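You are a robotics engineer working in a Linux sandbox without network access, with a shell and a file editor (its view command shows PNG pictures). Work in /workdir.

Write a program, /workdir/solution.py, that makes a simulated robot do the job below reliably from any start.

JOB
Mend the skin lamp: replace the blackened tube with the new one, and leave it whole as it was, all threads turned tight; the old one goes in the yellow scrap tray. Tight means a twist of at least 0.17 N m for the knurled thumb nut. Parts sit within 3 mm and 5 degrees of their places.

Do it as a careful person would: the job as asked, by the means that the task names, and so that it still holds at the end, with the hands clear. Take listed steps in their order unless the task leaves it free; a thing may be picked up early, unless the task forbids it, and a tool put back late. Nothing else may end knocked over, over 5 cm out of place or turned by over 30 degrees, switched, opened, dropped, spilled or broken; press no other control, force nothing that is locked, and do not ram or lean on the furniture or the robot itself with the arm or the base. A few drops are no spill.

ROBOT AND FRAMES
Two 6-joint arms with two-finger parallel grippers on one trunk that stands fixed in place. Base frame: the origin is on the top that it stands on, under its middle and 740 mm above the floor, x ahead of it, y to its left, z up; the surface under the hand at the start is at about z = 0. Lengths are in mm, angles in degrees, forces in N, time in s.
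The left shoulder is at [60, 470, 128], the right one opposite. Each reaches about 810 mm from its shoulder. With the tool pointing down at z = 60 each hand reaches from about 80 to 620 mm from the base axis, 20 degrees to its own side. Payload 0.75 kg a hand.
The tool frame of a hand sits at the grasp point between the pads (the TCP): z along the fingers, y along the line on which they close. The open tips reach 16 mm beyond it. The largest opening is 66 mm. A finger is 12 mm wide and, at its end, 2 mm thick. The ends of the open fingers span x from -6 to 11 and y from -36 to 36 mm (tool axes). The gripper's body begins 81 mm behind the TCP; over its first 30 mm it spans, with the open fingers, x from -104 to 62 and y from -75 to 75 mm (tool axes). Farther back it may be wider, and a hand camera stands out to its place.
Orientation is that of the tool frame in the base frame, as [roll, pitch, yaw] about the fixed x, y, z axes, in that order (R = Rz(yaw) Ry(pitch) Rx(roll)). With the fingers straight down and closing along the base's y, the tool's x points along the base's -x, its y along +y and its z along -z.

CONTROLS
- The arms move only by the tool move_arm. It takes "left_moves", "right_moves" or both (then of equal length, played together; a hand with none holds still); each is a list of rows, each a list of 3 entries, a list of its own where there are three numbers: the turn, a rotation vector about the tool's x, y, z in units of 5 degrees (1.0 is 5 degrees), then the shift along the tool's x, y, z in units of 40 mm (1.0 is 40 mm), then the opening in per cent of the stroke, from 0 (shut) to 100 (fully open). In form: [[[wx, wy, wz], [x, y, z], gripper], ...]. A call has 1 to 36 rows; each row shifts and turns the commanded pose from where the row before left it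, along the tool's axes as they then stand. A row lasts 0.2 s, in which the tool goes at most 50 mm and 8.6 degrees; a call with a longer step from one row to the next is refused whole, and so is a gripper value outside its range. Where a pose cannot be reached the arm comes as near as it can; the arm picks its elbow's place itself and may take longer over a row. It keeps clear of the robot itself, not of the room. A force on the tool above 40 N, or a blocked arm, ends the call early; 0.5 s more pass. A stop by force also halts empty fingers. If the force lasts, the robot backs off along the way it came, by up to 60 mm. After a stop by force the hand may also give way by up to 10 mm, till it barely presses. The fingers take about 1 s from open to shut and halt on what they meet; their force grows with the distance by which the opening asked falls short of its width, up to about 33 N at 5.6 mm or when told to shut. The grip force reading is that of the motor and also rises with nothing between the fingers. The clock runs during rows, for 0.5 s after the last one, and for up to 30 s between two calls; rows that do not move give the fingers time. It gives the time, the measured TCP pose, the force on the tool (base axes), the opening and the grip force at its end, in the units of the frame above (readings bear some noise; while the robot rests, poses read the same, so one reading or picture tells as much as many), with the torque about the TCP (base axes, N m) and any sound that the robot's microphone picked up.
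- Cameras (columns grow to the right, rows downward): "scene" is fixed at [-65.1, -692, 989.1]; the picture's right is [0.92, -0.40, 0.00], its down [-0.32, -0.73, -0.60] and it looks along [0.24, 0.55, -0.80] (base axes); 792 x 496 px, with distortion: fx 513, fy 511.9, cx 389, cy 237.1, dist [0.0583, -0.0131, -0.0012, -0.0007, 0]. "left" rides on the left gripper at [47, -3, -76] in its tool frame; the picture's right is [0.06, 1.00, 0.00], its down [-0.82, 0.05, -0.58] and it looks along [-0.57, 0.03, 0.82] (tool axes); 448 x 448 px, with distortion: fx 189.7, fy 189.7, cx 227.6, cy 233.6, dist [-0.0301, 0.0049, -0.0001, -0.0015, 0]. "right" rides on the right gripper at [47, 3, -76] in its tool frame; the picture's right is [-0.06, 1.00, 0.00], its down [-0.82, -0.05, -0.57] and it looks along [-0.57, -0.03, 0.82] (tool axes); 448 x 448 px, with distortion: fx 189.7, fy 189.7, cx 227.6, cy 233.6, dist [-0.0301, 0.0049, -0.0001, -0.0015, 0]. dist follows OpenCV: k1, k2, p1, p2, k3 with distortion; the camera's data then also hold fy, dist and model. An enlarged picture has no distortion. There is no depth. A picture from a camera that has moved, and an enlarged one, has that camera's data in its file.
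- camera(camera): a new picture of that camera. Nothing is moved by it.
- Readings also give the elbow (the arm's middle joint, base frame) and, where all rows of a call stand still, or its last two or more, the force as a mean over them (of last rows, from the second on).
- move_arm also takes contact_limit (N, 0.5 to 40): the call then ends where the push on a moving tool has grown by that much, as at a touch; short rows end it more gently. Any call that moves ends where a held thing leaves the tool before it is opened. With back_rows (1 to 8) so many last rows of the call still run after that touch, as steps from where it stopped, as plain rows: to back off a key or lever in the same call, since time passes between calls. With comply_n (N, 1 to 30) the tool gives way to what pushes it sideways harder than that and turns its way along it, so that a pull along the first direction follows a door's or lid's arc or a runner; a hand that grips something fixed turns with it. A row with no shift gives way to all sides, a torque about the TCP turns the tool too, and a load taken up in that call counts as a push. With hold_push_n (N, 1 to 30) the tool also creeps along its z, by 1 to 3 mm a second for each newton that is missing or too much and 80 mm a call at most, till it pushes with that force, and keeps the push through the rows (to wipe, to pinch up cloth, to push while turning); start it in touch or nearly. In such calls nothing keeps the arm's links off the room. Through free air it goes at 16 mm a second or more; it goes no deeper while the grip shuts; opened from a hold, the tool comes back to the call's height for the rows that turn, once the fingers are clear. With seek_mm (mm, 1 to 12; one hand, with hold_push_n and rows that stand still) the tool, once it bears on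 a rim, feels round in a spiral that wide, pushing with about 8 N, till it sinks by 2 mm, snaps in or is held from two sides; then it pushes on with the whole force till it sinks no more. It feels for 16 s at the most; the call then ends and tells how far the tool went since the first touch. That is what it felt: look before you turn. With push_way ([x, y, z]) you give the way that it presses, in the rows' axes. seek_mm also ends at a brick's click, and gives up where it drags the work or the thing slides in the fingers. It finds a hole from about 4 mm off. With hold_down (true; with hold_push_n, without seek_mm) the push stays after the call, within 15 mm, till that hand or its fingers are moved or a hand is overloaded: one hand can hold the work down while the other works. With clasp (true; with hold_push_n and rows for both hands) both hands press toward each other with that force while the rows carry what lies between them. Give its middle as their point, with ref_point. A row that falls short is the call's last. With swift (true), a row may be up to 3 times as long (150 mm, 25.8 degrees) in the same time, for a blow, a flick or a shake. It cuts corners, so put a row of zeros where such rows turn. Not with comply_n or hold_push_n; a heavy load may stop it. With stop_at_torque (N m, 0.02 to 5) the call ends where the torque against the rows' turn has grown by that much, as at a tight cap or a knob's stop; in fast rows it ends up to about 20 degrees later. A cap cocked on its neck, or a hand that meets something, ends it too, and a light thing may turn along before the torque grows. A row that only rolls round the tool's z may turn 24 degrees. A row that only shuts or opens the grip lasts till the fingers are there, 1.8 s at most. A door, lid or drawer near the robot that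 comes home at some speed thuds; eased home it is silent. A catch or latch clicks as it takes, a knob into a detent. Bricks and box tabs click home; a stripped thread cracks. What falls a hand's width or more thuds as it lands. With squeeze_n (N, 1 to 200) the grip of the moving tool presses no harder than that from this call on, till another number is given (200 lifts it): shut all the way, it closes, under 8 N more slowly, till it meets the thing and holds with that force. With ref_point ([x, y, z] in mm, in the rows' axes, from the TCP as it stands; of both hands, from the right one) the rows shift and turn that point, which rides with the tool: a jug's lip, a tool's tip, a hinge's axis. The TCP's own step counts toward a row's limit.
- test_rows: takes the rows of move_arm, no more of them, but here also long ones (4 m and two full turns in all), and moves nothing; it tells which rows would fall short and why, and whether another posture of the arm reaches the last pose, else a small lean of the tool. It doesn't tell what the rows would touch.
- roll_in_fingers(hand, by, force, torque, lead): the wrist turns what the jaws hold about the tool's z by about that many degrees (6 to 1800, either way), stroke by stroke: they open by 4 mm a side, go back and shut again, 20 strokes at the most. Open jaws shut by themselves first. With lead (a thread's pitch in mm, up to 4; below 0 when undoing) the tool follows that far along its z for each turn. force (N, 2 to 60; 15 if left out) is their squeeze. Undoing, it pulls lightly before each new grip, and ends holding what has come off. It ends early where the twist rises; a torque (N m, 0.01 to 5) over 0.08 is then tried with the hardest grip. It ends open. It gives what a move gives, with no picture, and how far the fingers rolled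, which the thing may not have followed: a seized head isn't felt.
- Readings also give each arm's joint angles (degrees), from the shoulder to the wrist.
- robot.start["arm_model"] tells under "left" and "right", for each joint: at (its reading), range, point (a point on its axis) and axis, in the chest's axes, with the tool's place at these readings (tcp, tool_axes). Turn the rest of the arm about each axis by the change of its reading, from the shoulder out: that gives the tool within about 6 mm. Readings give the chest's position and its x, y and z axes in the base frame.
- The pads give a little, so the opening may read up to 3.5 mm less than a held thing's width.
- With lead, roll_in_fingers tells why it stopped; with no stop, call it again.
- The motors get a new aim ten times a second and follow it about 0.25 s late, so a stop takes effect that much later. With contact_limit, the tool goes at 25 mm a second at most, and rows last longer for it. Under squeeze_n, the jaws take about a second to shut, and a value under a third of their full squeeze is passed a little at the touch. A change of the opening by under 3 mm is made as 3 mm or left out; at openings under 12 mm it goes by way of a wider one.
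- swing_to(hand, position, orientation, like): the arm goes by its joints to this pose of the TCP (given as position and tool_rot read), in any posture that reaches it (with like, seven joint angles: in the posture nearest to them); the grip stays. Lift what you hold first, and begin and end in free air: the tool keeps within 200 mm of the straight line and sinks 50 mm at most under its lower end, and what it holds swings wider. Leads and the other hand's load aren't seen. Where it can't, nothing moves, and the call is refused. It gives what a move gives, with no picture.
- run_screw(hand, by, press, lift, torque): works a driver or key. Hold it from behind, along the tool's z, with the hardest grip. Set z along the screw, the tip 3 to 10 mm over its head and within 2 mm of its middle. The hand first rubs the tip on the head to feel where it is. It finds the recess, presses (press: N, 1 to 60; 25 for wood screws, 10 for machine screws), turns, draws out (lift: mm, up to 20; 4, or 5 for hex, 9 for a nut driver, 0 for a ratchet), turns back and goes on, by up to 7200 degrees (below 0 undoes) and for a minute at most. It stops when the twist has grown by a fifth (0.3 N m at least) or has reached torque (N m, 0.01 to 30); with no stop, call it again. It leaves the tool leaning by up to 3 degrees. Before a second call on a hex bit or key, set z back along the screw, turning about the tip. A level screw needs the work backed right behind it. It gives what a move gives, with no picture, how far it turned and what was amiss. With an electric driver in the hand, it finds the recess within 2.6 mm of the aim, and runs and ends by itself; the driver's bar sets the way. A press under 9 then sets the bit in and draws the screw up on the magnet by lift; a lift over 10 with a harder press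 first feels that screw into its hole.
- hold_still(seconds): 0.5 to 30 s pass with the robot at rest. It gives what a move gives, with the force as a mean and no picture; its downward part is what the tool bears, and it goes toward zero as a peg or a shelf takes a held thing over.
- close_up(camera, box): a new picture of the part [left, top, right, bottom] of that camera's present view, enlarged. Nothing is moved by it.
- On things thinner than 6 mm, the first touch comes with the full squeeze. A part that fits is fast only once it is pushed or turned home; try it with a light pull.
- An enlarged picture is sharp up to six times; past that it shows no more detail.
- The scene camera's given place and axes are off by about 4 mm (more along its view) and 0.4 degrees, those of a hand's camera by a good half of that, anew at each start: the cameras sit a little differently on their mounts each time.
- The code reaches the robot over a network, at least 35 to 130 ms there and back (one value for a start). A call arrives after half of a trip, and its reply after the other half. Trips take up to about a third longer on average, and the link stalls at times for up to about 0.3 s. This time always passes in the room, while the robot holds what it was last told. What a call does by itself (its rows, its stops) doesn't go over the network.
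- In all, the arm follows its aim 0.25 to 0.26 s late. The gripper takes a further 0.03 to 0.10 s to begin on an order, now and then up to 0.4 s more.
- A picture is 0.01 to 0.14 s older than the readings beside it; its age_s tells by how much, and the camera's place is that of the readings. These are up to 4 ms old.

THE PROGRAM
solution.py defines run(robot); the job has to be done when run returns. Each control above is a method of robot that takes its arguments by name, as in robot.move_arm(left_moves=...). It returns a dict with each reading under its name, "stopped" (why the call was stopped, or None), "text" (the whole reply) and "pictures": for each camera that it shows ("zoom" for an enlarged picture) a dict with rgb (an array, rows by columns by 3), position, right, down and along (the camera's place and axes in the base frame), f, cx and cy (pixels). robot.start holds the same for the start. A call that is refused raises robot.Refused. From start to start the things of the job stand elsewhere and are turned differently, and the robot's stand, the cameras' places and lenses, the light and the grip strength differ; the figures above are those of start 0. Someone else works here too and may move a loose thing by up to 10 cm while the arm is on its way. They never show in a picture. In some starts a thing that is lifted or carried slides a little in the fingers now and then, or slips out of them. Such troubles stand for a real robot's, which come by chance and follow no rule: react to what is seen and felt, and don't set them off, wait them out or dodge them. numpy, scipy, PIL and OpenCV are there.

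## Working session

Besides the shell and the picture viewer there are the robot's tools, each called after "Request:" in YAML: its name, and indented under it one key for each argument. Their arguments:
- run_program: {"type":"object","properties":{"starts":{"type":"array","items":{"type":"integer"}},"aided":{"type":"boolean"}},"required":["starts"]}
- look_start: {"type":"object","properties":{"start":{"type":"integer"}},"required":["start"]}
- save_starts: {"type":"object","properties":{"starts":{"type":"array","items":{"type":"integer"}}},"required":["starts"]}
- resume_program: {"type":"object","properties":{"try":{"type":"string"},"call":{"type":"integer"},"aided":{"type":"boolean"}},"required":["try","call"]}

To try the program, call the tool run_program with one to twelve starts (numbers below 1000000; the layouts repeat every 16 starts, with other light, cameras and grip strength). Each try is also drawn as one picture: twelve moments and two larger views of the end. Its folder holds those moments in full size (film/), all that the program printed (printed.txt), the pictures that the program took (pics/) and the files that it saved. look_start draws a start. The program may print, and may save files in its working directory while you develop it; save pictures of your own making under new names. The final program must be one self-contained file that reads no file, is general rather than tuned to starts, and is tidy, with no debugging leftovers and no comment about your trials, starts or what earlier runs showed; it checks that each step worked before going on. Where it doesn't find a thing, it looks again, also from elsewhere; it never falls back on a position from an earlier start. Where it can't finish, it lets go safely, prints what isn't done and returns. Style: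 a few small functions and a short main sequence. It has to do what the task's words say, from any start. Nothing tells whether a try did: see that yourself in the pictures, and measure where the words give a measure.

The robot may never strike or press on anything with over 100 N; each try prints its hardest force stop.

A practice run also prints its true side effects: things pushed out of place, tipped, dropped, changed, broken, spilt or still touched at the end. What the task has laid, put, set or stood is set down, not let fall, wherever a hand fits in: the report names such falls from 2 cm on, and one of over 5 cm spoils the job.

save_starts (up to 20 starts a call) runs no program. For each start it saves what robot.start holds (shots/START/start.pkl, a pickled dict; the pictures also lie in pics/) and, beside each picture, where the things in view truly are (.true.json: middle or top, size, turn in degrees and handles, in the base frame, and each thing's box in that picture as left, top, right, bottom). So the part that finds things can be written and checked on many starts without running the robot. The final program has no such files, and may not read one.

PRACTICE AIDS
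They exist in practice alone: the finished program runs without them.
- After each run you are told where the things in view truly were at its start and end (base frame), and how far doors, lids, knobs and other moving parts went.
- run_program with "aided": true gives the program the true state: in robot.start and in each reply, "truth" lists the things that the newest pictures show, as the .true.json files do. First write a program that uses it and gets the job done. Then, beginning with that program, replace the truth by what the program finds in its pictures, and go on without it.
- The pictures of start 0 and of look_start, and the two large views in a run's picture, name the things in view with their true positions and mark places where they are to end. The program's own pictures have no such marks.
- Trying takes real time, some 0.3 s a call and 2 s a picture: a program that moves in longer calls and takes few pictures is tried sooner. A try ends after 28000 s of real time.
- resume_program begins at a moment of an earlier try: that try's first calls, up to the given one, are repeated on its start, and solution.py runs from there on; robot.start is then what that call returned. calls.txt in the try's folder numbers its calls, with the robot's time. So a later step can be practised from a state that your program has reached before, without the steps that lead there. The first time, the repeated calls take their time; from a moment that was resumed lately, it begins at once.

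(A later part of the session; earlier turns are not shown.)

```bash
cd /workdir && cat src/c_job.py; cat mk.sh; cat dev/x2.py; cat dev/tail.py; cat dev/ed.py
```

```text
# ---------------------------------------------------------------- the job

STUDS, SEATS = (87, -87), (50, -50)  # along and across the lamp
NUT_WIDTH, NUT_HEIGHT, TUBE_WIDTH, HOOD_WIDTH = 24, 16, 16, 48
PAD = 3  # the middle of the fingertips, along the tool's x
STROKE, THREAD = 270, 2170  # degrees
FIRM_TWIST, LEAST_TWIST = .36, .28  # N m as read, with the wrist's friction in them
COVER_CARRY, TRIES = 135, 8


def free_spot(hand, wishes, half_size):
    """The middle of a bare patch of table, as near as can be to one of the wishes."""
    cell = 3
    for wish in np.array(wishes):
        view, points = hand.look_down(wish), plane(wish, 70, cell, 0)
        pixels, away = view.pixels(points), norm(points[..., :2] - wish[:2], axis=2)
        light, warm = (blur(sample(view.maps[name], pixels), 1) for name in ('light', 'warm'))
        bare = (sample(view.blind, pixels) == 0) & (np.hypot(*np.gradient(light)) < .06)
        bare &= abs(warm - np.median(warm[away < 120])) < .05
        patch = np.ones(2 * np.array(half_size) // cell + 1, np.uint8)
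        out = norm(points[..., :2] - hand.foot, axis=2)
        free = (cv2.erode(bare.astype(np.uint8), patch, borderValue=0) > 0) & (out > 220) & (out < WORKING_REACH - 30)
        if free.any():
            return frame(rot(0, 0, 90), points[free][away[free].argmin()])
    raise Trouble('there is no bare patch of table')


def turn_toward(thing, heading):
    """Of the two like ends of a thing, take the one nearer to the heading as its front."""
    if abs(wrap(bearing(thing.pose[:3, 0]) - heading)) > 90:
        thing.pose = thing.pose @ frame(rot(0, 0, 180))


def open_spot(hand):
    return free_spot(hand, hand.foot + [(240, -270), (360, -250), (330, -100), (80, -270)], (100, 125))


def is_upside_down(hand, nut):
    """Set the fingertips on the nut's head and feel for a boss between them."""
    goal = hand.line_up(nut, down(0, (PAD, 0, 26)), 18, .8)
    hand.jaws(19)
    hand.lower(goal)
    hand.jaws(0)
    width = hand.read('width')
    hand.release()
    if width > 18:
        raise Trouble('the fingertips missed the top of the nut')
    return width > 8


def move_nut(hand, nut, heading, spot, tip):
    """Carry the nut to the spot; to tip it is to give it a quarter turn by leaning the hand."""
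    turn = 0 if tip else 90 * round((heading - bearing(nut.pose[:3, 0])) / 90)
    before, after = (down(turn, 9 * Z, lean * tip) @ shift(-PAD, 0, -10) for lean in (-32, 50))
    hand.reach(hand.line_up(nut, before, 46, 1.5), NUT_WIDTH + 14, 3)
    hand.take(nut, NUT_HEIGHT if turn % 180 else NUT_WIDTH)
    hand.set_down(spot @ frame(rot(0, 0, -70 - turn)) @ after @ hand.held, 50 if tip else 95)


class Job:
    """The steps; each of them can be begun anew after a trouble."""

    def __init__(self, robot):
        readings = dict(robot.start)
        self.hands = self.left, self.right = Hand(robot, 'left', readings), Hand(robot, 'right', readings)
        self.troubles = Trouble, robot.Refused
        self.lamp = Thing('lamp', cover_edges, 60, .45)
        self.cover = Thing('cover', cover_edges, 60, .45, -22)
        self.tray = Thing('tray', tray_edges, 50, .6)
        self.new_tube = Thing('new tube', tube_edges, 50, .65, 10)
        self.old_tube = Thing('old tube', old_tube_edges, 45, .52, 10)
        self.nuts = {stud: Nut() for stud in STUDS}
        self.lamp.is_level = self.tray.is_level = True
        self.on_stud, self.tries = set(STUDS), 0
        self.seat = self.spot = None

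    def attempt(self, step, *args):
        for self.tries in range(TRIES):
            try:
                step(*args)
                return True
            except self.troubles as trouble:
                print(f'{step.__name__}: {trouble}')
            for hand in self.hands:
                with suppress(*self.troubles):
                    hand.back_off()
        return False

    def clear_hands(self):
        for hand in self.hands:
            if hand.load:
                hand.set_down(hand.load.pose, COVER_CARRY)
            hand.stand_back()

    def survey(self):
        hand, lamp = self.right, self.lamp
        for each in self.hands:
            each.stand_back()
            each.calibrate()
        hand.line_up(lamp, down(0, (-8 * self.tries, 0, 130)), 0, 10)
        view = hand.sight(lamp)
        ends = [[(along, seat + side, 34) for along in (-52, -46, -40) for side in (-4, 0, 4)] for seat in SEATS]
        light = sample(view.maps['light'], view.pixels(apply(lamp.pose, ends))).mean(1)
        if np.ptp(light) < .25:
            raise Trouble('neither tube looks blackened')
        self.seat = SEATS[light.argmin()]

    # Nuts

    def facing(self, stud):
        """The heading on the lamp at which the camera sees the cover from above the stud."""
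        return self.right.wrist(self.lamp.pose @ down(0, (stud, 0, 0))) - 155 if stud > 0 else 0

    def straddle_nut(self, stud, ahead=0, height=66):
        """See that the nut is on its stud and bring the fingers down beside it; tells its height over the cover."""
        hand, lamp, nut = self.right, self.lamp, self.nuts[stud]
        goal = hand.line_up(lamp, down(self.facing(stud), (stud + ahead, 0, height)), 24)
        nut.pose = lamp.pose @ shift(stud, 0, 48)
        seen = nut.locate(hand.view(), nut.pose, 3)
        if seen is None or norm(gap(seen, nut.pose)[:2]) > 5:
            self.on_stud.discard(stud)
            nut.is_lost = True
            raise Trouble("the nut isn't on its stud")
        hand.reach(goal, NUT_WIDTH + 10)
        return seen[2, 3] - 45

    def stroke(self, angle, **options):
        """Take a new grip on the nut and turn it, above 0 to tighten; tells how far it went."""
        hand, start = self.right, -np.sign(angle) * STROKE / 2
        hand.ease()
        hand.jaws(NUT_WIDTH + 10)
        hand.roll(start - hand.read('joint angles')[6], np.clip(hand.pose[2, 3] - 66, -1.8, 1.8))
        hand.grip(NUT_WIDTH)
        hand.roll(angle, angle / 360, **options)
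        return hand.read('joint angles')[6] - start

    def undo_nut(self, stud):
        hand, lamp, nut = self.right, self.lamp, self.nuts[stud]
        self.straddle_nut(stud)
        self.stroke(-30, step=5, hold_push_n=10)
        for _ in range(THREAD // STROKE + 1):
            self.stroke(-STROKE)
        nut.pose, nut.is_lost = frame(lamp.pose, apply(hand.pose, (0, 0, 16))), False
        hand.jaws(NUT_WIDTH + 10)
        hand.face(nut.pose @ down(self.facing(stud)))
        hand.take(nut, NUT_WIDTH)
        gripped = hand.pose
        hand.rise(25, step=4)
        hand.sight(lamp)
        if (hand.pose @ hand.held)[2, 3] < 55:
            hand.lower(gripped)
            hand.release()
            raise Trouble('the nut is still on its thread')

    def spot_nut(self, hand, place, twin, least_knurl):
        """Look down on the place for a nut that stands on the cover, or stands or lies on the table."""
        view, lamp = hand.look_down(place, [135, 30, 315, 210]), self.lamp.pose
        view.hide(np.r_[ring(62, 0, 12)[0], ring(62, 40, 12)[0]])  # the trunk's foot
        for nut, height, (x, y) in ((Nut(), 45, (62, 62)), (Nut(), 0, (100, 76)), (LyingNut(least_knurl), 0, (0, 0))):
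            view.hide(apply(lamp, corners((x, y, 45), (-x, -y, height))))
            nut.twins = [twin]
            pose = nut.locate(view, frame(rot(0, 0, 90), (*place, height)), 170)
            if pose is not None and ((abs(inv(lamp) @ pose)[:2, 3] < (100, 76)).all() if height else pose[0, 3] < 400):
                hand.note(nut, pose)
                return nut

    def find_nut(self, stud):
        """Search for a lost nut; gives it as it stands or lies."""
        twin = apply(self.lamp.pose, -stud * X) if -stud in self.on_stud else self.nuts[-stud].pose[:3, 3]
        for hand, least_knurl in ((self.right, .72), (self.right, .57), (self.left, .57)):
            self.clear_hands()
            for place in hand.lookouts(self.nuts[stud]):
                found = self.spot_nut(hand, place, twin, least_knurl)
                if found:
                    self.nuts[stud].pose = found.pose
                    self.left.stand_back()
                    return found
        raise Trouble("the nut can't be found")

    def nut_heading(self, nut):
        """The heading at which the fingers close along the lamp's nearest side, with the camera in the open."""
        along, across, _ = apply(inv(self.lamp.pose), nut.pose[:3, 3])
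        return 90 if (abs(along) > abs(across) + 24) != (self.tries in (3, 5, 7)) else 165 * (across < -120)

    def stand_up_nut(self, stud):
        """Bring a lost nut to stand on its boss, within the right hand's reach."""
        left, right, nut = self.left, self.right, self.nuts[stud]
        spot = open_spot(right)
        for _ in range(8):
            found = self.find_nut(stud)
            is_far = not right.reaches(found)
            heading = -90 * (self.tries % 2) if is_far else self.nut_heading(found)
            if isinstance(found, Nut):
                found.pose = frame(rot(0, 0, heading), found.pose[:3, 3])
                if not is_far and not is_upside_down(right, found):
                    return right.note(nut, found.pose)
            if is_far:
                right.stand_back()
                move_nut(left, found, heading, self.nut_spot(left, max(STUDS)), False)
            else:
                move_nut(right, found, heading, spot, norm(gap(found.pose, spot)[:2]) < 60)
            nut.pose = found.pose
        raise Trouble("the nut doesn't come to stand on its boss")

    def nut_spot(self, hand, stud):
        return free_spot(hand, apply(self.lamp.pose, [(1.75 * stud, -55, 0), (stud, -130, 0)]), (36, 36))

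    def pick_nut(self, stud):
        """Take up a loose nut with the fingertips on the table, so that they end level with its boss."""
        hand, nut = self.right, self.nuts[stud]
        if hand.load:
            hand.set_down(hand.load.pose)
        if nut.is_lost or not hand.reaches(nut):
            self.stand_up_nut(stud)
        nut.pose = frame(rot(0, 0, self.nut_heading(nut)), nut.pose[:3, 3])
        hand.reach(hand.line_up(nut, down(0, (PAD, 0, 17)), 27, .8), NUT_WIDTH + 10, 12)
        nut.pose[2, 3] = hand.pose[2, 3] - 16
        hand.take(nut, NUT_WIDTH)

    def take_off_nut(self, stud):
        hand, nut = self.right, self.nuts[stud]
        if hand.load is not nut:
            self.spot = self.nut_spot(hand, stud)
            self.undo_nut(stud) if stud in self.on_stud else self.pick_nut(stud)
        hand.set_down(self.spot, 82)
        self.on_stud.discard(stud)
        hand.sight(nut)

    def put_on_nut(self, stud):
        """Try light touches round the aim till the nut drops over the stud; rubbing would tilt it."""
        hand = self.right
        self.pick_nut(stud)
        self.on_stud.add(stud)  # the first place to look, should it slip out
        for x, y, _ in np.r_[np.zeros((2, 3)), ring(1, 0, 3)[0]]:
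            goal = hand.line_up(self.lamp, frame(rot(0, 0, self.facing(stud)), (stud + x, y, 51)), 8, .6, 95)
            if hand.lower(goal) < 2.2:
                return hand.release()
            hand.rise(15, step=5)
        raise Trouble("the nut doesn't go onto its stud")

    def run_down_nut(self, stud):
        if self.right.load or stud not in self.on_stud:
            self.put_on_nut(stud)
        self.straddle_nut(stud)
        to_go = THREAD - 80 - self.stroke(STROKE, step=16, stop_at_torque=.15, hold_push_n=5)
        for _ in range(THREAD // STROKE + 2):
            if to_go > 15:
                to_go -= self.stroke(min(to_go, STROKE), step=16, stop_at_torque=.15)
        self.right.release()

    def tighten_nut(self, stud):
        hand, twists = self.right, []
        if self.straddle_nut(stud, PAD, 68) > 3.5:
            hand.release()
            self.take_off_nut(stud)
            self.run_down_nut(stud)
            raise Trouble("the nut hadn't taken its thread")
        hand.face(self.lamp.pose @ down(0, (stud, 0, 0)))
        hand.grip(NUT_WIDTH)
        while len(twists) < 36 and sum(twist > .2 for twist in twists) < 10 and sum(twists[-2:]) < 2 * FIRM_TWIST:
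            hand.roll(4, ref_point=[PAD, 0, 0])
            twists.append(hand.read('moment')[2])
        hand.release()
        if sum(twists[-2:]) < 2 * FIRM_TWIST and np.mean(twists[-6:]) < LEAST_TWIST:
            raise Trouble("the nut isn't tight yet")

    # Cover

    def pick_cover(self):
        hand = self.right
        hand.reach(hand.line_up(self.cover, down(0, (PAD, 0, 65)), 25, height=COVER_CARRY), OPEN)
        hand.take(self.cover, HOOD_WIDTH)
        hand.rise(60, step=4)

    def take_off_cover(self):
        hand = self.right
        if not hand.load:
            self.spot = open_spot(hand)
            if self.cover.pose is None:
                hand.note(self.cover, self.lamp.pose)
            self.pick_cover()
        hand.set_down(self.spot @ shift(0, 0, -22), COVER_CARRY)
        hand.sight(self.cover)
        self.lamp.model = body_edges

    def put_on_cover(self):
        hand, lamp = self.right, self.lamp
        if hand.load:  # it hides the lamp
            self.take_off_cover()
            hand.find(lamp)
        self.pick_cover()
        lens = Thing('lens', lens_edges, 40, .3, slack=(8, 8, 1, .05, .05, 3))
        hand.note(lens, lamp.pose)
        goal = hand.line_up(lens, np.eye(4), 26, .6, COVER_CARRY)
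        if hand.lower(goal) > 3:
            hand.push(10)
        if hand.pose[2, 3] - goal[2, 3] > 3:
            hand.push(10, seek_mm=4)
        if hand.pose[2, 3] - goal[2, 3] > 3:
            raise Trouble("the cover doesn't go over the studs")
        hand.release()
        hand.sight(self.cover)
        if abs(self.cover.pose[2, 3] - lens.pose[2, 3]) > 4:
            raise Trouble("the cover doesn't sit on the lamp")
        lamp.model, lamp.pose = cover_edges, level(self.cover.pose, 0)

    # Tubes

    def find_tube(self, hand, tube):
        tube.twins = [apply(self.lamp.pose, (0, -self.seat, 30))]
        hand.find(tube)

    def pick_tube(self, hand, tube):
        """Take up a loose tube near its middle, where no packing lies beside it."""
        turn_toward(tube, hand.azimuth(tube.pose) / 2)
        hand.line_up(tube, down(0), 80, 5)
        view = hand.sight(tube)
        places, wish = np.arange(-32, 33, 4), (0, 0, 24, -24)[self.tries % 4]
        prints = [[(along + x, y, -4) for x in (-10, -5, 0, 5, 10) for y in (-22, -15, 15, 22)] for along in places]
        cardboard = (sample(view.maps['warm'], view.pixels(apply(tube.pose, prints))) > .15).mean(1)
        along = places[(cardboard + .003 * abs(places - wish)).argmin()]
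        if tube.pose[0, 3] > 330:  # lean away from what stands behind it
            tube.pose = tube.pose @ frame(rot(12 * tube.pose[0, 1], 0, 0))
        hand.reach(hand.line_up(tube, down(0, (along + PAD, 0, 8)), 35), TUBE_WIDTH + 14, 3)
        hand.take(tube, TUBE_WIDTH)
        hand.rise(40, step=5)

    def pull_out_tube(self):
        """The right hand holds the lamp down while the left one pulls."""
        left, right, lamp = self.left, self.right, self.lamp
        if 'pop' in left.heard:
            return
        left.find(self.tray)
        grip = down(180, (40, self.seat, 30), 16) @ shift(-PAD, 0, -8)
        left.line_up(lamp, shift(70, 0, 90) @ grip, 0, 10)
        prop = down(-165, (-78, .42 * self.seat, 14), -7) @ shift(-PAD, 0, -16)
        right.reach(right.line_up(lamp, prop, 50, 1.5, 130), 0, 12)
        left.reach(left.line_up(lamp, grip, 30), TUBE_WIDTH + 14)
        for force in (10, 18, 22):
            right.push(force)
        left.note(self.old_tube, lamp.pose @ shift(0, self.seat, 30))
        left.take(self.old_tube, TUBE_WIDTH)
        gripped = left.pose
        for _ in range(20):
            left.rise(4, step=3)
            if 'pop' in left.heard:
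                return
        left.lower(gripped)
        left.release()
        raise Trouble("the old tube doesn't come out")

    def is_scrapped(self):
        return (abs(inv(self.tray.pose) @ self.old_tube.pose)[:3, 3] < (12 + 3 * self.tries, 45, 22)).all()

    def hand_over_tube(self):
        """The right hand brings the old tube within the left one's reach."""
        hand, tube = self.right, self.old_tube
        self.clear_hands()
        spot = free_spot(hand, apply(self.lamp.pose, [(115, -125, 0)]), (24, 80)) @ shift(0, 0, 8)
        self.find_tube(hand, tube)
        self.pick_tube(hand, tube)
        hand.set_down(spot)
        hand.stand_back()

    def scrap_tube(self):
        hand, tube = self.left, self.old_tube
        self.right.back_off()
        if not hand.load:
            self.clear_hands()
            self.find_tube(hand, tube)
            if self.is_scrapped():
                return
            if not hand.reaches(tube):
                self.hand_over_tube()
                self.find_tube(hand, tube)
            self.pick_tube(hand, tube)
        hand.rise(30)
        end = 0 if abs(hand.wrist(self.tray.pose @ inv(hand.held))) < 90 else 180
        goal = hand.line_up(self.tray, frame(rot(0, 0, end), 12 * Z), 45, 2)
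        if hand.lower(goal) > 12:
            raise Trouble("the old tube doesn't reach the tray's floor")
        hand.release()
        hand.sight(tube)
        if not self.is_scrapped():
            raise Trouble("the old tube doesn't lie in the tray")

    def put_in_tube(self):
        hand = self.right
        if not hand.load:
            self.find_tube(hand, self.new_tube)
            self.pick_tube(hand, self.new_tube)
        goal = hand.line_up(self.lamp, shift(0, self.seat, 30), 22, .7)
        hand.heard = ''
        if hand.lower(goal) < 4:
            for force in (12, 18, 24, 30):
                if 'snap' not in hand.heard:
                    hand.push(force)
        if 'snap' not in hand.heard:
            raise Trouble("the new tube doesn't snap in")
        hand.release()

    def sight_lamp(self):
        self.right.line_up(self.lamp, down(0, (PAD, 0, 100)), 0, 5)


def plan(job):
    return [(job.survey,), *[(job.take_off_nut, stud) for stud in STUDS], (job.take_off_cover,),
            (job.pull_out_tube,), (job.scrap_tube,), (job.clear_hands,), (job.put_in_tube,), (job.sight_lamp,),
            (job.put_on_cover,), *[(step, stud) for stud in STUDS for step in (job.run_down_nut, job.tighten_nut)]]


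def run(robot):
    job = Job(robot)
    steps = plan(job)
    while steps and job.attempt(*steps[0]):
        del steps[0]
    job.attempt(job.clear_hands)
    print('Not done: ' + ', '.join(step.__name__ for step, *_ in steps) if steps else 'The lamp is mended.')
#!/bin/bash
cd /workdir; cat src/a_vision.py src/b_hand.py src/c_job.py > dev/sol.py
if [ "$1" = final ]; then cp dev/sol.py solution.py; else cat dev/sol.py dev/tail.py $1 > solution.py; fi
python -c "import solution" && wc -l dev/sol.py; rm -rf __pycache__
_run0 = _run
def _run(robot):
    rng = np.random.default_rng(int(robot.start['pictures']['scene']['rgb'].sum()))
    plans = [['far'], ['old tube'], ['nut'], ['nut', 'old tube'], ['nut', 'nut'], ['old tube', 'new tube']]
    todo = plans[rng.integers(len(plans))]; print('drops', todo)
    travel = Hand.travel
    def slipping(hand, goal, height=100):
        name = hand.load and hand.load.name
        if name == 'nut' and 'far' in todo:
            todo.remove('far'); P = hand.pose; travel(hand, frame(P, (rng.uniform(80, 150), 78, 80)), 82); hand.go(frame(P, (*hand.pose[:2, 3] + (0, 12), 42)))
        elif name in todo:
            todo.remove(name); P = hand.pose; part = rng.uniform(.1, .95)
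            travel(hand, frame(P, (*(P[:2, 3] + part * (goal - P)[:2, 3]), max(height, P[2, 3]))), height)
        else:
            return travel(hand, goal, height)
        say('DROP', name); hand.opening = 45; hand.roll(0); hand.rise(25); hand.opening = 0; hand.roll(0)
    Hand.travel = slipping
    _run0(robot)


# ================= development wrapper =================
import re, time, pickle, traceback, sys
np.set_printoptions(precision=2, suppress=True, linewidth=220)
LOG, OUT, VIEWS = [], [], []
def say(*a): OUT.append(' '.join(str(x) for x in a))
class Logged:
    def __init__(s, r): s.r = r; s.start = r.start; s.Refused = r.Refused; LOG.append(('start', {}, r.start))
    def __getattr__(s, n):
        f = getattr(s.r, n)
        def g(**k):
            o = f(**k); LOG.append((n, k, o))
            if n == 'move_arm':
                sd = 'left' if 'left_moves' in k else 'right'; fr = sys._getframe(2); names = []
                while fr and len(names) < 3:
                    if fr.f_code.co_name != 'wrapped': names.append(fr.f_code.co_name)
                    fr = fr.f_back
                extra = [l for l in o['text'].split('\n') if not l.startswith(('left_', 'right_', 'chest', 'clock', 'stop')) and 'allow a turn' not in l]
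                say(f'  #{len(LOG)-1}', o['clock'], sd[0], '<'.join(names), o[sd + '_position'], 'J', o[sd + '_joint angles'][6], 'F', o[sd + '_contact_force'], 'Mz', o[sd + '_moment'][2], 'w', o[sd + '_width'], {a: b for a, b in k.items() if 'moves' not in a} or '', re.sub(r'stopped in (row \d+) .*?: (.{30}).*', r'\1 \2', o['stopped'] or ''), extra or '')
            return o
        return g
KEY = {'lamp': 'body', 'lens': 'body', 'old tube': 'blackened', 'lying nut': 'nut'}
def truths(name):
    t = LOG[-1][2].get('truth') or []
    return [(o['centre'], o['yaw'], o.get('tilt')) for o in t if KEY.get(name, name) in o['name'] and 'centre' in o]
def trace(owner, name, after=None):
    f = getattr(owner, name)
    def wrapped(*a, **k):
        if not after: say(f'== {name}', [x for x in a[1:] if isinstance(x, (int, float))], f'#{len(LOG)-1}')
        r = f(*a, **k)
        if after: after(r, *a, **k)
        return r
    wrapped.__name__, wrapped.__doc__ = f.__name__, f.__doc__
    setattr(owner, name, wrapped)
FITS = []
def _keep(f):
    def fits(*a): FITS[:] = f(*a); return list(FITS)
    return fits
for _c in (Thing, Nut, LyingNut): _c.fits = _keep(_c.fits)
def p6(T): return np.r_[T[:3, 3], np.degrees(T[2, :2]), bearing(T[:3, 0])].round(1).tolist()
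def located(r, thing, view, guess, radius, *a):
    F = sorted(FITS, key=lambda f: -f.count); VIEWS.append((len(LOG) - 1, thing.name, getattr(thing.model, '__name__', ''), view.pose, guess, r, np.packbits(view.blind)))
    say(f'  @{len(LOG)-1}', thing.name, radius, None if r is None else p6(r), [(int(f.count), round(float(f.share), 2)) for f in F if f is F[0] or norm(gap(f.pose, F[0].pose)) > 3][:2], truths(thing.name))
trace(Thing, 'locate', located)
trace(Hand, 'lower', lambda r, h, *a, **k: say('  short', round(r, 1), gap(h.pose, a[0])))
trace(Hand, 'line_up', lambda r, h, t, o, hover, *a, **k: say('  lined', t.name, gap(h.pose, shift(0, 0, hover) @ r), 'tilt', h.tilt, 'sag', round(h.sag, 1), 'held', p6(h.held)))
for _n, _f in list(vars(Job).items()):
    if callable(_f) and not _n.startswith('_') and _n not in ('facing', 'stroke', 'attempt'): trace(Job, _n)
_init = Trouble.__init__
def _trouble(s, *a): _init(s, *a); say('!! TROUBLE', a, f'#{len(LOG)-1}')
Trouble.__init__ = _trouble
STATES = []
_attempt = Job.attempt
def _snap(job):
    def th(t): return {k: (v.__name__ if k == 'model' else v) for k, v in vars(t).items()}
    things = dict(lamp=job.lamp, cover=job.cover, tray=job.tray, new_tube=job.new_tube, old_tube=job.old_tube, a=job.nuts[87], b=job.nuts[-87])
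    return things, dict(things={k: th(t) for k, t in things.items()}, job={k: getattr(job, k) for k in ('on_stud', 'seat', 'spot')},
        hands=[{k: ([n for n, t in things.items() if t is h.load] if k == 'load' else getattr(h, k)) for k in ('tilt', 'sag', 'opening', 'eye', 'load', 'held', 'heard')} for h in job.hands])
def attempt(job, step, *a):
    STATES.append((len(LOG) - 1, step.__name__, a, pickle.dumps(_snap(job)[1]))); return _attempt(job, step, *a)
Job.attempt = attempt
def restore(robot, folder, call):
    now = robot.start; robot.start = dict(pickle.load(open(f'/workdir/runs/{folder}/log.pkl', 'rb'))[0][2])
    job = Job(robot); job.left.readings.update([r for n, k, r in pickle.load(open(f'/workdir/runs/{folder}/log.pkl', 'rb'))[:call + 1] if 'right_position' in r][-1])
    c, name, a, st = [s for s in pickle.load(open(f'/workdir/runs/{folder}/states.pkl', 'rb')) if s[0] <= call][-1]; st = pickle.loads(st); things = _snap(job)[0]
    for k, t in things.items(): t.pose, t.is_lost = st['things'][k]['pose'], st['things'][k]['is_lost']
    job.lamp.model = globals()[st['things']['lamp']['model']]; vars(job).update(st['job'])
    for h, d in zip(job.hands, st['hands']): vars(h).update(d); h.load = things[d['load'][0]] if d['load'] else None
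    steps = plan(job); i = [(s[0].__name__, s[1:]) for s in steps].index((name, a))
    return job, steps[i:]
_run = run
def run(robot):
    t = time.time()
    try: _run(Logged(robot))
    except Exception as e: say(traceback.format_exc()); print('EXC', repr(e)[:150], [f.name for f in traceback.extract_tb(e.__traceback__) if f.name not in ('wrapped', 'run')])
    finally:
        print('calls', len(LOG) - 1, 'real', round(time.time() - t))
        pickle.dump(STATES, open('states.pkl', 'wb')); pickle.dump(LOG, open('log.pkl', 'wb')); pickle.dump(VIEWS, open('views.pkl', 'wb')); open('trace.txt', 'w').write('\n'.join(OUT) + '\n')
def edit(path, *pairs):
    path = '/workdir/' + path; s = open(path).read()
    for a, b in zip(pairs[::2], pairs[1::2]):
        assert s.count(a) == 1, (s.count(a), a)
        s = s.replace(a, b)
    open(path, 'w').write(s)

def between(path,a,b,new):
    path='/workdir/'+path; s=open(path).read(); i=s.index(a); j=s.index(b,i); open(path,'w').write(s[:i]+new+s[j:])
```

```bash
cd /workdir && ./mk.sh && ls runs | tail -5 && cat dev/tv.sh dev/tr.sh && df -h . | tail -1
```

```text
1057 dev/sol.py
027_start51
027_start52
027_start53
027_start54
027_start55
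#!/bin/bash
# tv.sh run from to [width]
awk -v a=$2 -v b=$3 '{ if (match($0,/[#@][0-9]+/)) n=substr($0,RSTART+1,RLENGTH-1)+0; if (n>=a && n<=b) print }' /workdir/runs/$1/trace.txt | grep -vE "go<settle|roll<jaws<(line_up|stroke|reach|release)|roll<stroke|rise<ease|nut_heading" | sed -E "s/\.0([],)])/\1/g; s/\{'contact_limit': ([0-9]+)\}/L\1/; s/the force on the tool changed/T/; s/ Mz [-0-9.]+//; s/^  (#[0-9]+) [0-9.]+/\1/; s/held \[0, 0, 0, 0, 0, 0\]//; s/tilt \[[^]]*\]//; s/, /,/g; s/  +/ /g; /travel|rise/s/ J .* w / w /" | cut -c1-${4:-150}
#!/bin/bash
# context before each trouble: tr.sh run pattern lines width
grep -vE "go<settle|roll<jaws<(line_up|stroke|reach)|rise<ease|nut_heading" /workdir/runs/$1/trace.txt | grep -B${3:-3} -E "^!! .*$2" | sed -E "s/\.0([],)])/\1/g; s/\{'contact_limit': ([0-9]+)\}/L\1/; s/the force on the tool changed/T/; s/ Mz [-0-9.]+//; s/, /,/g; s/  +/ /g; s/tilt.*held/held/" | cut -c1-${4:-150}
/dev/vda        252G  6.3G   75G   8% /
```

Request:
run_program:
  starts: [100,101,102,103,104,105,106,107,108,109,110,111]

```text
start 100: the program ran to its end; ended at 1237 s after 675 calls; force stops 0; side effects: none; picture: runs/028_start100/film.png
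truly, at the start (base frame, mm): lamp front cover middle [134.0, -130.0, 43.0], turned -90.0 degrees; white tube middle [84.0, -130.0, 30.0], turned -90.0 degrees; new tube middle [296.0, -231.0, 8.0], turned -109.0 degrees; knurled thumb nut middle [134.0, -43.0, 53.0], turned -90.0 degrees; knurled thumb nut middle [134.0, -217.0, 53.0], turned -90.0 degrees; blackened tube middle [184.0, -130.0, 30.0], turned -90.0 degrees; yellow scrap tray top [254.0, 160.0, 4.0], turned -90.0 degrees; tube packing rest middle [254.0, -470.0, 10.0], turned -90.0 degrees; lens tissue box middle [559.0, 420.0, 25.0], turned -79.0 degrees; leaflet middle [474.0, -89.0, 133.0], turned -95.0 degrees; skin lamp body middle [134.0, -198.0, 28.0], turned -90.0 degrees; drying beads tub middle [559.0, 800.0, 45.0], turned -102.0 degrees; yellow scrap tray middle [254.0, 160.0, 14.0], turned -90.0 degrees
truly, at the end (base frame, mm): lamp front cover middle [133.0, -133.0, 43.0], turned -90.0 degrees; white tube middle [83.0, -133.0, 30.0], turned -90.0 degrees; new tube middle [183.0, -134.0, 30.0], turned -90.0 degrees; knurled thumb nut middle [133.0, -47.0, 53.0], turned 20.0 degrees; knurled thumb nut middle [132.0, -221.0, 53.0], turned 179.0 degrees; blackened tube middle [255.0, 162.0, 12.0], turned -90.0 degrees; yellow scrap tray top [250.0, 161.0, 4.0], turned -90.0 degrees; tube packing rest middle [254.0, -470.0, 10.0], turned -90.0 degrees; lens tissue box middle [559.0, 420.0, 25.0], turned -79.0 degrees; yellow scrap tray middle [250.0, 161.0, 14.0], turned -90.0 degrees
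run_down_nut: the nut isn't where it was
run_down_nut: the nut doesn't go onto its stud
run_down_nut: the nut doesn't go onto its stud
The lamp is mended.
calls 675 real 1160

start 101: the program ran to its end; ended at 929 s after 501 calls; force stops 0; side effects: none; picture: runs/028_start101/film.png
truly, at the start (base frame, mm): lamp front cover middle [134.0, -130.0, 43.0], turned -90.0 degrees; white tube middle [84.0, -130.0, 30.0], turned -90.0 degrees; new tube middle [265.0, -341.0, 8.0], turned 86.0 degrees; knurled thumb nut middle [134.0, -43.0, 53.0], turned -90.0 degrees; knurled thumb nut middle [134.0, -217.0, 53.0], turned -90.0 degrees; blackened tube middle [184.0, -130.0, 30.0], turned -90.0 degrees; yellow scrap tray top [254.0, 160.0, 4.0], turned -90.0 degrees; lens tissue box middle [559.0, 420.0, 25.0], turned -79.0 degrees; leaflet middle [452.0, -223.0, 133.0], turned -102.0 degrees; tube packing rest middle [219.0, -477.0, 10.0], turned -98.0 degrees; yellow scrap tray middle [254.0, 160.0, 14.0], turned -90.0 degrees; skin lamp body middle [134.0, -198.0, 28.0], turned -90.0 degrees; drying beads tub middle [559.0, 800.0, 45.0], turned -102.0 degrees
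truly, at the end (base frame, mm): lamp front cover middle [128.0, -145.0, 43.0], turned -89.0 degrees; white tube middle [78.0, -146.0, 30.0], turned -88.0 degrees; new tube middle [178.0, -143.0, 30.0], turned 92.0 degrees; knurled thumb nut middle [125.0, -57.0, 53.0], turned 27.0 degrees; knurled thumb nut middle [130.0, -231.0, 53.0], turned -172.0 degrees; blackened tube middle [253.0, 164.0, 12.0], turned -89.0 degrees; yellow scrap tray top [249.0, 160.0, 4.0], turned -89.0 degrees; tube packing rest middle [219.0, -477.0, 10.0], turned -98.0 degrees; leaflet middle [452.0, -223.0, 133.0], turned -102.0 degrees; lens tissue box middle [559.0, 420.0, 25.0], turned -79.0 degrees; yellow scrap tray middle [249.0, 160.0, 14.0], turned -89.0 degrees; skin lamp body middle [129.0, -212.0, 28.0], turned -88.0 degrees
The lamp is mended.
calls 501 real 893

start 102: the program ran to its end; ended at 394 s after 198 calls; force stops 2, the hardest at 84 N; side effects: none; picture: runs/028_start102/film.png
truly, at the start (base frame, mm): lamp front cover middle [134.0, -130.0, 43.0], turned -90.0 degrees; white tube middle [84.0, -130.0, 30.0], turned -90.0 degrees; new tube middle [337.0, -359.0, 11.0], turned -17.0 degrees; knurled thumb nut middle [134.0, -43.0, 53.0], turned -90.0 degrees; knurled thumb nut middle [134.0, -217.0, 53.0], turned -90.0 degrees; blackened tube middle [184.0, -130.0, 30.0], turned -90.0 degrees; yellow scrap tray top [254.0, 160.0, 4.0], turned -90.0 degrees; leaflet middle [480.0, -68.0, 133.0], turned -101.0 degrees; yellow scrap tray middle [254.0, 160.0, 14.0], turned -90.0 degrees; tube packing rest middle [372.0, -406.0, 10.0], turned -124.0 degrees; skin lamp body middle [134.0, -198.0, 28.0], turned -90.0 degrees
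truly, at the end (base frame, mm): lamp front cover middle [151.0, -150.0, 43.0], turned -84.0 degrees; white tube middle [102.0, -155.0, 30.0], turned -84.0 degrees; new tube middle [337.0, -359.0, 11.0], turned -17.0 degrees; knurled thumb nut middle [143.0, -63.0, 54.0], turned -163.0 degrees; knurled thumb nut middle [160.0, -236.0, 53.0], turned -84.0 degrees; blackened tube middle [201.0, -145.0, 30.0], turned -84.0 degrees; yellow scrap tray top [254.0, 160.0, 4.0], turned -90.0 degrees; tube packing rest middle [372.0, -406.0, 10.0], turned -124.0 degrees; lens tissue box middle [559.0, 420.0, 25.0], turned -79.0 degrees; skin lamp body middle [158.0, -217.0, 28.0], turned -84.0 degrees; yellow scrap tray middle [254.0, 160.0, 14.0], turned -90.0 degrees
take_off_nut: the fingers shut to 0.0 mm instead of 24 mm
take_off_nut: the nut isn't on its stud
take_off_nut: the nut isn't where it was
take_off_nut: stopped in row 13 (right hand): the force on the tool passed its limit at 44 N (the readings are from after the stop); the commanded pose is now the measured one
take_off_nut: the nut isn't where it was
take_off_nut: stopped in row 10 (right hand): the force on the tool passed its limit at 84 N (the readings are from after the stop); the commanded pose is now the measured one
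take_off_nut: something is in the way of the fingers
take_off_nut: something is in the way of the fingers
Not done: take_off_nut, take_off_nut, take_off_cover, pull_out_tube, scrap_tube, clear_hands, put_in_tube, sight_lamp, put_on_cover, run_down_nut, tighten_nut, run_down_nut, tighten_nut
calls 198 real 306

start 103: the program ran to its end; ended at 970 s after 524 calls; force stops 0; side effects: none; picture: runs/028_start103/film.png
truly, at the start (base frame, mm): lamp front cover middle [134.0, -130.0, 43.0], turned -90.0 degrees; white tube middle [84.0, -130.0, 30.0], turned -90.0 degrees; new tube middle [298.0, -407.0, 12.0], turned -154.0 degrees; knurled thumb nut middle [134.0, -43.0, 53.0], turned -90.0 degrees; knurled thumb nut middle [134.0, -217.0, 53.0], turned -90.0 degrees; blackened tube middle [184.0, -130.0, 30.0], turned -90.0 degrees; yellow scrap tray top [254.0, 160.0, 4.0], turned -90.0 degrees; tube packing rest middle [315.0, -374.0, 10.0], turned -93.0 degrees; yellow scrap tray middle [254.0, 160.0, 14.0], turned -90.0 degrees; leaflet middle [494.0, -112.0, 133.0], turned -81.0 degrees; skin lamp body middle [134.0, -198.0, 28.0], turned -90.0 degrees
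truly, at the end (base frame, mm): lamp front cover middle [122.0, -142.0, 43.0], turned -87.0 degrees; white tube middle [73.0, -143.0, 30.0], turned -87.0 degrees; new tube middle [173.0, -139.0, 30.0], turned -87.0 degrees; knurled thumb nut middle [119.0, -54.0, 53.0], turned 42.0 degrees; knurled thumb nut middle [127.0, -228.0, 53.0], turned -166.0 degrees; blackened tube middle [257.0, 166.0, 12.0], turned -88.0 degrees; yellow scrap tray top [250.0, 161.0, 4.0], turned -88.0 degrees; tube packing rest middle [314.0, -374.0, 10.0], turned -93.0 degrees; lens tissue box middle [559.0, 420.0, 25.0], turned -79.0 degrees; yellow scrap tray middle [250.0, 161.0, 14.0], turned -88.0 degrees
scrap_tube: the tray isn't where it was
The lamp is mended.
calls 524 real 912

start 104: the program ran to its end; ended at 912 s after 506 calls; force stops 0; side effects: none; picture: runs/028_start104/film.png
truly, at the start (base frame, mm): lamp front cover middle [134.0, -130.0, 43.0], turned -90.0 degrees; white tube middle [84.0, -130.0, 30.0], turned -90.0 degrees; new tube middle [350.0, -358.0, 10.0], turned 24.0 degrees; knurled thumb nut middle [134.0, -43.0, 53.0], turned -90.0 degrees; knurled thumb nut middle [134.0, -217.0, 53.0], turned -90.0 degrees; blackened tube middle [184.0, -130.0, 30.0], turned -90.0 degrees; yellow scrap tray top [254.0, 160.0, 4.0], turned -90.0 degrees; lens tissue box middle [559.0, 420.0, 25.0], turned -79.0 degrees; tube packing rest middle [267.0, -400.0, 10.0], turned -79.0 degrees; yellow scrap tray middle [254.0, 160.0, 14.0], turned -90.0 degrees; drying beads tub middle [559.0, 800.0, 45.0], turned -102.0 degrees; skin lamp body middle [134.0, -197.0, 28.0], turned -90.0 degrees; leaflet middle [495.0, -86.0, 133.0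], turned -89.0 degrees
truly, at the end (base frame, mm): lamp front cover middle [128.0, -144.0, 43.0], turned -88.0 degrees; white tube middle [78.0, -145.0, 30.0], turned -88.0 degrees; new tube middle [178.0, -141.0, 30.0], turned 92.0 degrees; knurled thumb nut middle [125.0, -56.0, 53.0], turned 48.0 degrees; knurled thumb nut middle [131.0, -230.0, 53.0], turned -170.0 degrees; blackened tube middle [258.0, 163.0, 12.0], turned -89.0 degrees; yellow scrap tray top [254.0, 160.0, 4.0], turned -90.0 degrees; tube packing rest middle [266.0, -399.0, 10.0], turned -79.0 degrees; lens tissue box middle [559.0, 420.0, 25.0], turned -79.0 degrees; yellow scrap tray middle [254.0, 160.0, 14.0], turned -90.0 degrees; skin lamp body middle [131.0, -210.0, 28.0], turned -88.0 degrees
The lamp is mended.
calls 506 real 855

start 105: the program ran to its end; ended at 1028 s after 557 calls; force stops 0; side effects: none; picture: runs/028_start105/film.png
truly, at the start (base frame, mm): lamp front cover middle [134.0, -130.0, 43.0], turned -90.0 degrees; white tube middle [84.0, -130.0, 30.0], turned -90.0 degrees; new tube middle [222.0, -646.0, 8.0], turned 46.0 degrees; knurled thumb nut middle [134.0, -43.0, 53.0], turned -90.0 degrees; knurled thumb nut middle [134.0, -217.0, 53.0], turned -90.0 degrees; blackened tube middle [184.0, -130.0, 30.0], turned -90.0 degrees; yellow scrap tray top [254.0, 160.0, 4.0], turned -90.0 degrees; lens tissue box middle [559.0, 420.0, 25.0], turned -79.0 degrees; tube packing rest middle [193.0, -511.0, 10.0], turned -110.0 degrees; leaflet middle [471.0, -217.0, 133.0], turned -81.0 degrees; drying beads tub middle [559.0, 800.0, 45.0], turned -102.0 degrees; yellow scrap tray middle [254.0, 160.0, 14.0], turned -90.0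 degrees
truly, at the end (base frame, mm): lamp front cover middle [124.0, -144.0, 43.0], turned -88.0 degrees; white tube middle [74.0, -145.0, 30.0], turned -88.0 degrees; new tube middle [174.0, -142.0, 30.0], turned 92.0 degrees; knurled thumb nut middle [121.0, -57.0, 53.0], turned 22.0 degrees; knurled thumb nut middle [128.0, -230.0, 53.0], turned -165.0 degrees; blackened tube middle [254.0, 162.0, 12.0], turned -90.0 degrees; yellow scrap tray top [250.0, 160.0, 4.0], turned -89.0 degrees; tube packing rest middle [193.0, -511.0, 10.0], turned -110.0 degrees; leaflet middle [471.0, -217.0, 133.0], turned -81.0 degrees; lens tissue box middle [559.0, 420.0, 25.0], turned -79.0 degrees; yellow scrap tray middle [250.0, 160.0, 14.0], turned -89.0 degrees; skin lamp body middle [127.0, -211.0, 28.0], turned -88.0 degrees
The lamp is mended.
calls 557 real 999

start 106: the program ran to its end; ended at 921 s after 509 calls; force stops 0; side effects: none; picture: runs/028_start106/film.png
truly, at the start (base frame, mm): lamp front cover middle [134.0, -130.0, 43.0], turned -90.0 degrees; white tube middle [84.0, -130.0, 30.0], turned -90.0 degrees; new tube middle [302.0, -351.0, 8.0], turned -165.0 degrees; knurled thumb nut middle [134.0, -43.0, 53.0], turned -90.0 degrees; knurled thumb nut middle [134.0, -217.0, 53.0], turned -90.0 degrees; blackened tube middle [184.0, -130.0, 30.0], turned -90.0 degrees; yellow scrap tray top [254.0, 160.0, 4.0], turned -90.0 degrees; tube packing rest middle [306.0, -488.0, 10.0], turned -66.0 degrees; lens tissue box middle [559.0, 420.0, 25.0], turned -79.0 degrees; skin lamp body middle [134.0, -198.0, 28.0], turned -90.0 degrees; yellow scrap tray middle [254.0, 160.0, 14.0], turned -90.0 degrees; leaflet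 middle [476.0, -16.0, 133.0], turned -91.0 degrees
truly, at the end (base frame, mm): lamp front cover middle [123.0, -147.0, 43.0], turned -87.0 degrees; white tube middle [74.0, -150.0, 30.0], turned -87.0 degrees; new tube middle [174.0, -144.0, 30.0], turned -87.0 degrees; knurled thumb nut middle [119.0, -60.0, 53.0], turned 50.0 degrees; knurled thumb nut middle [129.0, -234.0, 53.0], turned -165.0 degrees; blackened tube middle [250.0, 161.0, 12.0], turned -90.0 degrees; yellow scrap tray top [254.0, 160.0, 4.0], turned -90.0 degrees; tube packing rest middle [306.0, -488.0, 10.0], turned -66.0 degrees; lens tissue box middle [559.0, 420.0, 25.0], turned -79.0 degrees; yellow scrap tray middle [254.0, 160.0, 14.0], turned -90.0 degrees; skin lamp body middle [128.0, -214.0, 28.0], turned -87.0 degrees
The lamp is mended.
calls 509 real 877

start 107: the program ran to its end; ended at 973 s after 553 calls; force stops 3, the hardest at 42 N; side effects: none; picture: runs/028_start107/film.png
truly, at the start (base frame, mm): lamp front cover middle [134.0, -130.0, 43.0], turned -90.0 degrees; white tube middle [84.0, -130.0, 30.0], turned -90.0 degrees; new tube middle [296.0, -394.0, 10.0], turned -90.0 degrees; knurled thumb nut middle [134.0, -43.0, 53.0], turned -90.0 degrees; knurled thumb nut middle [134.0, -217.0, 53.0], turned -90.0 degrees; blackened tube middle [184.0, -130.0, 30.0], turned -90.0 degrees; yellow scrap tray top [254.0, 160.0, 4.0], turned -90.0 degrees; leaflet middle [473.0, -198.0, 133.0], turned -97.0 degrees; tube packing rest middle [275.0, -460.0, 10.0], turned -67.0 degrees; lens tissue box middle [559.0, 420.0, 25.0], turned -79.0 degrees; skin lamp body middle [134.0, -198.0, 28.0], turned -90.0 degrees; yellow scrap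 tray middle [254.0, 160.0, 14.0], turned -90.0 degrees; drying beads tub middle [559.0, 800.0, 45.0], turned -102.0 degrees
truly, at the end (base frame, mm): lamp front cover middle [126.0, -123.0, 43.0], turned -91.0 degrees; white tube middle [77.0, -123.0, 30.0], turned -91.0 degrees; new tube middle [177.0, -124.0, 30.0], turned -91.0 degrees; knurled thumb nut middle [128.0, -37.0, 53.0], turned 26.0 degrees; knurled thumb nut middle [126.0, -211.0, 53.0], turned -86.0 degrees; blackened tube middle [256.0, 160.0, 12.0], turned -90.0 degrees; yellow scrap tray top [254.0, 159.0, 4.0], turned -90.0 degrees; tube packing rest middle [275.0, -460.0, 10.0], turned -66.0 degrees; lens tissue box middle [559.0, 420.0, 25.0], turned -79.0 degrees; leaflet middle [473.0, -198.0, 133.0], turned -97.0 degrees; yellow scrap tray middle [254.0, 159.0, 14.0], turned -90.0 degrees
run_down_nut: stopped in row 6 (right hand): the force on the tool passed its limit at 42 N (the readings are from after the stop); the commanded pose is now the measured one
run_down_nut: stopped in row 7 (right hand): the force on the tool passed its limit at 40 N (the readings are from after the stop); the commanded pose is now the measured one
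run_down_nut: stopped in row 7 (right hand): the force on the tool passed its limit at 42 N (the readings are from after the stop); the commanded pose is now the measured one
The lamp is mended.
calls 553 real 914

start 108: the program ran to its end; ended at 969 s after 530 calls; force stops 0; side effects: none; picture: runs/028_start108/film.png
truly, at the start (base frame, mm): lamp front cover middle [134.0, -130.0, 43.0], turned -90.0 degrees; white tube middle [84.0, -130.0, 30.0], turned -90.0 degrees; new tube middle [280.0, -277.0, 8.0], turned 133.0 degrees; knurled thumb nut middle [134.0, -43.0, 53.0], turned -90.0 degrees; knurled thumb nut middle [134.0, -217.0, 53.0], turned -90.0 degrees; blackened tube middle [184.0, -130.0, 30.0], turned -90.0 degrees; yellow scrap tray top [254.0, 160.0, 4.0], turned -90.0 degrees; lens tissue box middle [559.0, 420.0, 25.0], turned -79.0 degrees; tube packing rest middle [254.0, -470.0, 10.0], turned -90.0 degrees; leaflet middle [497.0, -143.0, 133.0], turned -87.0 degrees; skin lamp body middle [134.0, -198.0, 28.0], turned -90.0 degrees; drying beads tub middle [559.0, 800.0, 45.0], turned -102.0 degrees; yellow scrap tray middle [254.0, 160.0, 14.0], turned -90.0 degrees
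truly, at the end (base frame, mm): lamp front cover middle [131.0, -144.0, 43.0], turned -89.0 degrees; white tube middle [81.0, -145.0, 30.0], turned -89.0 degrees; new tube middle [180.0, -143.0, 30.0], turned -89.0 degrees; knurled thumb nut middle [128.0, -57.0, 53.0], turned 28.0 degrees; knurled thumb nut middle [133.0, -231.0, 53.0], turned -165.0 degrees; blackened tube middle [254.0, 164.0, 12.0], turned -91.0 degrees; yellow scrap tray top [256.0, 161.0, 4.0], turned -91.0 degrees; tube packing rest middle [254.0, -470.0, 10.0], turned -90.0 degrees; lens tissue box middle [559.0, 420.0, 25.0], turned -79.0 degrees; yellow scrap tray middle [256.0, 161.0, 14.0], turned -91.0 degrees; leaflet middle [497.0, -143.0, 133.0], turned -87.0 degrees; skin lamp body middle [132.0, -212.0, 28.0], turned -89.0 degrees
The lamp is mended.
calls 530 real 882

start 109: the program ran to its end; ended at 933 s after 533 calls; force stops 0; side effects: none; picture: runs/028_start109/film.png
truly, at the start (base frame, mm): lamp front cover middle [134.0, -130.0, 43.0], turned -90.0 degrees; white tube middle [84.0, -130.0, 30.0], turned -90.0 degrees; new tube middle [325.0, -401.0, 8.0], turned 81.0 degrees; knurled thumb nut middle [134.0, -43.0, 53.0], turned -90.0 degrees; knurled thumb nut middle [134.0, -217.0, 53.0], turned -90.0 degrees; blackened tube middle [184.0, -130.0, 30.0], turned -90.0 degrees; yellow scrap tray top [254.0, 160.0, 4.0], turned -90.0 degrees; lens tissue box middle [559.0, 420.0, 25.0], turned -79.0 degrees; leaflet middle [482.0, -243.0, 133.0], turned -96.0 degrees; tube packing rest middle [254.0, -470.0, 10.0], turned -90.0 degrees; skin lamp body middle [134.0, -197.0, 28.0], turned -90.0 degrees; yellow scrap tray middle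 [254.0, 160.0, 14.0], turned -90.0 degrees; drying beads tub middle [559.0, 800.0, 45.0], turned -102.0 degrees
truly, at the end (base frame, mm): lamp front cover middle [127.0, -136.0, 43.0], turned -89.0 degrees; white tube middle [77.0, -138.0, 30.0], turned -89.0 degrees; new tube middle [177.0, -135.0, 30.0], turned 91.0 degrees; knurled thumb nut middle [125.0, -50.0, 53.0], turned 26.0 degrees; knurled thumb nut middle [129.0, -224.0, 53.0], turned -175.0 degrees; blackened tube middle [251.0, 163.0, 12.0], turned -91.0 degrees; yellow scrap tray top [256.0, 161.0, 4.0], turned -90.0 degrees; tube packing rest middle [254.0, -470.0, 10.0], turned -90.0 degrees; leaflet middle [482.0, -243.0, 133.0], turned -96.0 degrees; lens tissue box middle [559.0, 420.0, 25.0], turned -79.0 degrees; yellow scrap tray middle [256.0, 161.0, 14.0], turned -90.0 degrees
The lamp is mended.
calls 533 real 876

start 110: the program ran to its end; ended at 1088 s after 606 calls; force stops 0; side effects: none; picture: runs/028_start110/film.png
truly, at the start (base frame, mm): lamp front cover middle [134.0, -130.0, 43.0], turned -90.0 degrees; white tube middle [84.0, -130.0, 30.0], turned -90.0 degrees; new tube middle [333.0, -493.0, 8.0], turned 97.0 degrees; knurled thumb nut middle [134.0, -43.0, 53.0], turned -90.0 degrees; knurled thumb nut middle [134.0, -217.0, 53.0], turned -90.0 degrees; blackened tube middle [184.0, -130.0, 30.0], turned -90.0 degrees; yellow scrap tray top [254.0, 160.0, 4.0], turned -90.0 degrees; lens tissue box middle [559.0, 420.0, 25.0], turned -79.0 degrees; tube packing rest middle [254.0, -470.0, 10.0], turned -90.0 degrees; leaflet middle [449.0, -168.0, 133.0], turned -86.0 degrees; skin lamp body middle [134.0, -198.0, 28.0],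 turned -90.0 degrees; yellow scrap tray middle [254.0, 160.0, 14.0], turned -90.0 degrees
truly, at the end (base frame, mm): lamp front cover middle [120.0, -140.0, 43.0], turned -88.0 degrees; white tube middle [71.0, -143.0, 30.0], turned -88.0 degrees; new tube middle [171.0, -138.0, 30.0], turned -88.0 degrees; knurled thumb nut middle [117.0, -54.0, 53.0], turned 42.0 degrees; knurled thumb nut middle [124.0, -227.0, 53.0], turned -173.0 degrees; blackened tube middle [256.0, 171.0, 12.0], turned -88.0 degrees; yellow scrap tray top [251.0, 160.0, 4.0], turned -88.0 degrees; tube packing rest middle [254.0, -470.0, 10.0], turned -90.0 degrees; lens tissue box middle [559.0, 420.0, 25.0], turned -79.0 degrees; leaflet middle [449.0, -168.0, 133.0], turned -86.0 degrees; yellow scrap tray middle [251.0, 160.0, 14.0], turned -88.0 degrees
put_on_cover: the cover isn't where it was
The lamp is mended.
calls 606 real 1027

start 111: the program ran to its end; ended at 968 s after 548 calls; force stops 0; side effects: none; picture: runs/028_start111/film.png
truly, at the start (base frame, mm): lamp front cover middle [134.0, -130.0, 43.0], turned -90.0 degrees; white tube middle [84.0, -130.0, 30.0], turned -90.0 degrees; new tube middle [304.0, -391.0, 16.0], turned 78.0 degrees; knurled thumb nut middle [134.0, -43.0, 53.0], turned -90.0 degrees; knurled thumb nut middle [134.0, -217.0, 53.0], turned -90.0 degrees; blackened tube middle [184.0, -130.0, 30.0], turned -90.0 degrees; yellow scrap tray top [254.0, 160.0, 4.0], turned -90.0 degrees; yellow scrap tray middle [254.0, 160.0, 14.0], turned -90.0 degrees; skin lamp body middle [134.0, -197.0, 28.0], turned -90.0 degrees; leaflet middle [475.0, -283.0, 133.0], turned -94.0 degrees; tube packing rest middle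 [286.0, -497.0, 10.0], turned -97.0 degrees
truly, at the end (base frame, mm): lamp front cover middle [126.0, -144.0, 43.0], turned -89.0 degrees; white tube middle [76.0, -146.0, 30.0], turned -88.0 degrees; new tube middle [176.0, -143.0, 30.0], turned 92.0 degrees; knurled thumb nut middle [122.0, -57.0, 53.0], turned 31.0 degrees; knurled thumb nut middle [129.0, -231.0, 53.0], turned -180.0 degrees; blackened tube middle [259.0, 162.0, 12.0], turned -88.0 degrees; yellow scrap tray top [254.0, 160.0, 4.0], turned -90.0 degrees; tube packing rest middle [285.0, -497.0, 10.0], turned -96.0 degrees; leaflet middle [475.0, -283.0, 133.0], turned -94.0 degrees; lens tissue box middle [559.0, 420.0, 25.0], turned -79.0 degrees; skin lamp body middle [128.0, -212.0, 28.0], turned -88.0 degrees; yellow scrap tray middle [254.0, 160.0, 14.0], turned -90.0 degrees
The lamp is mended.
calls 548 real 932
```

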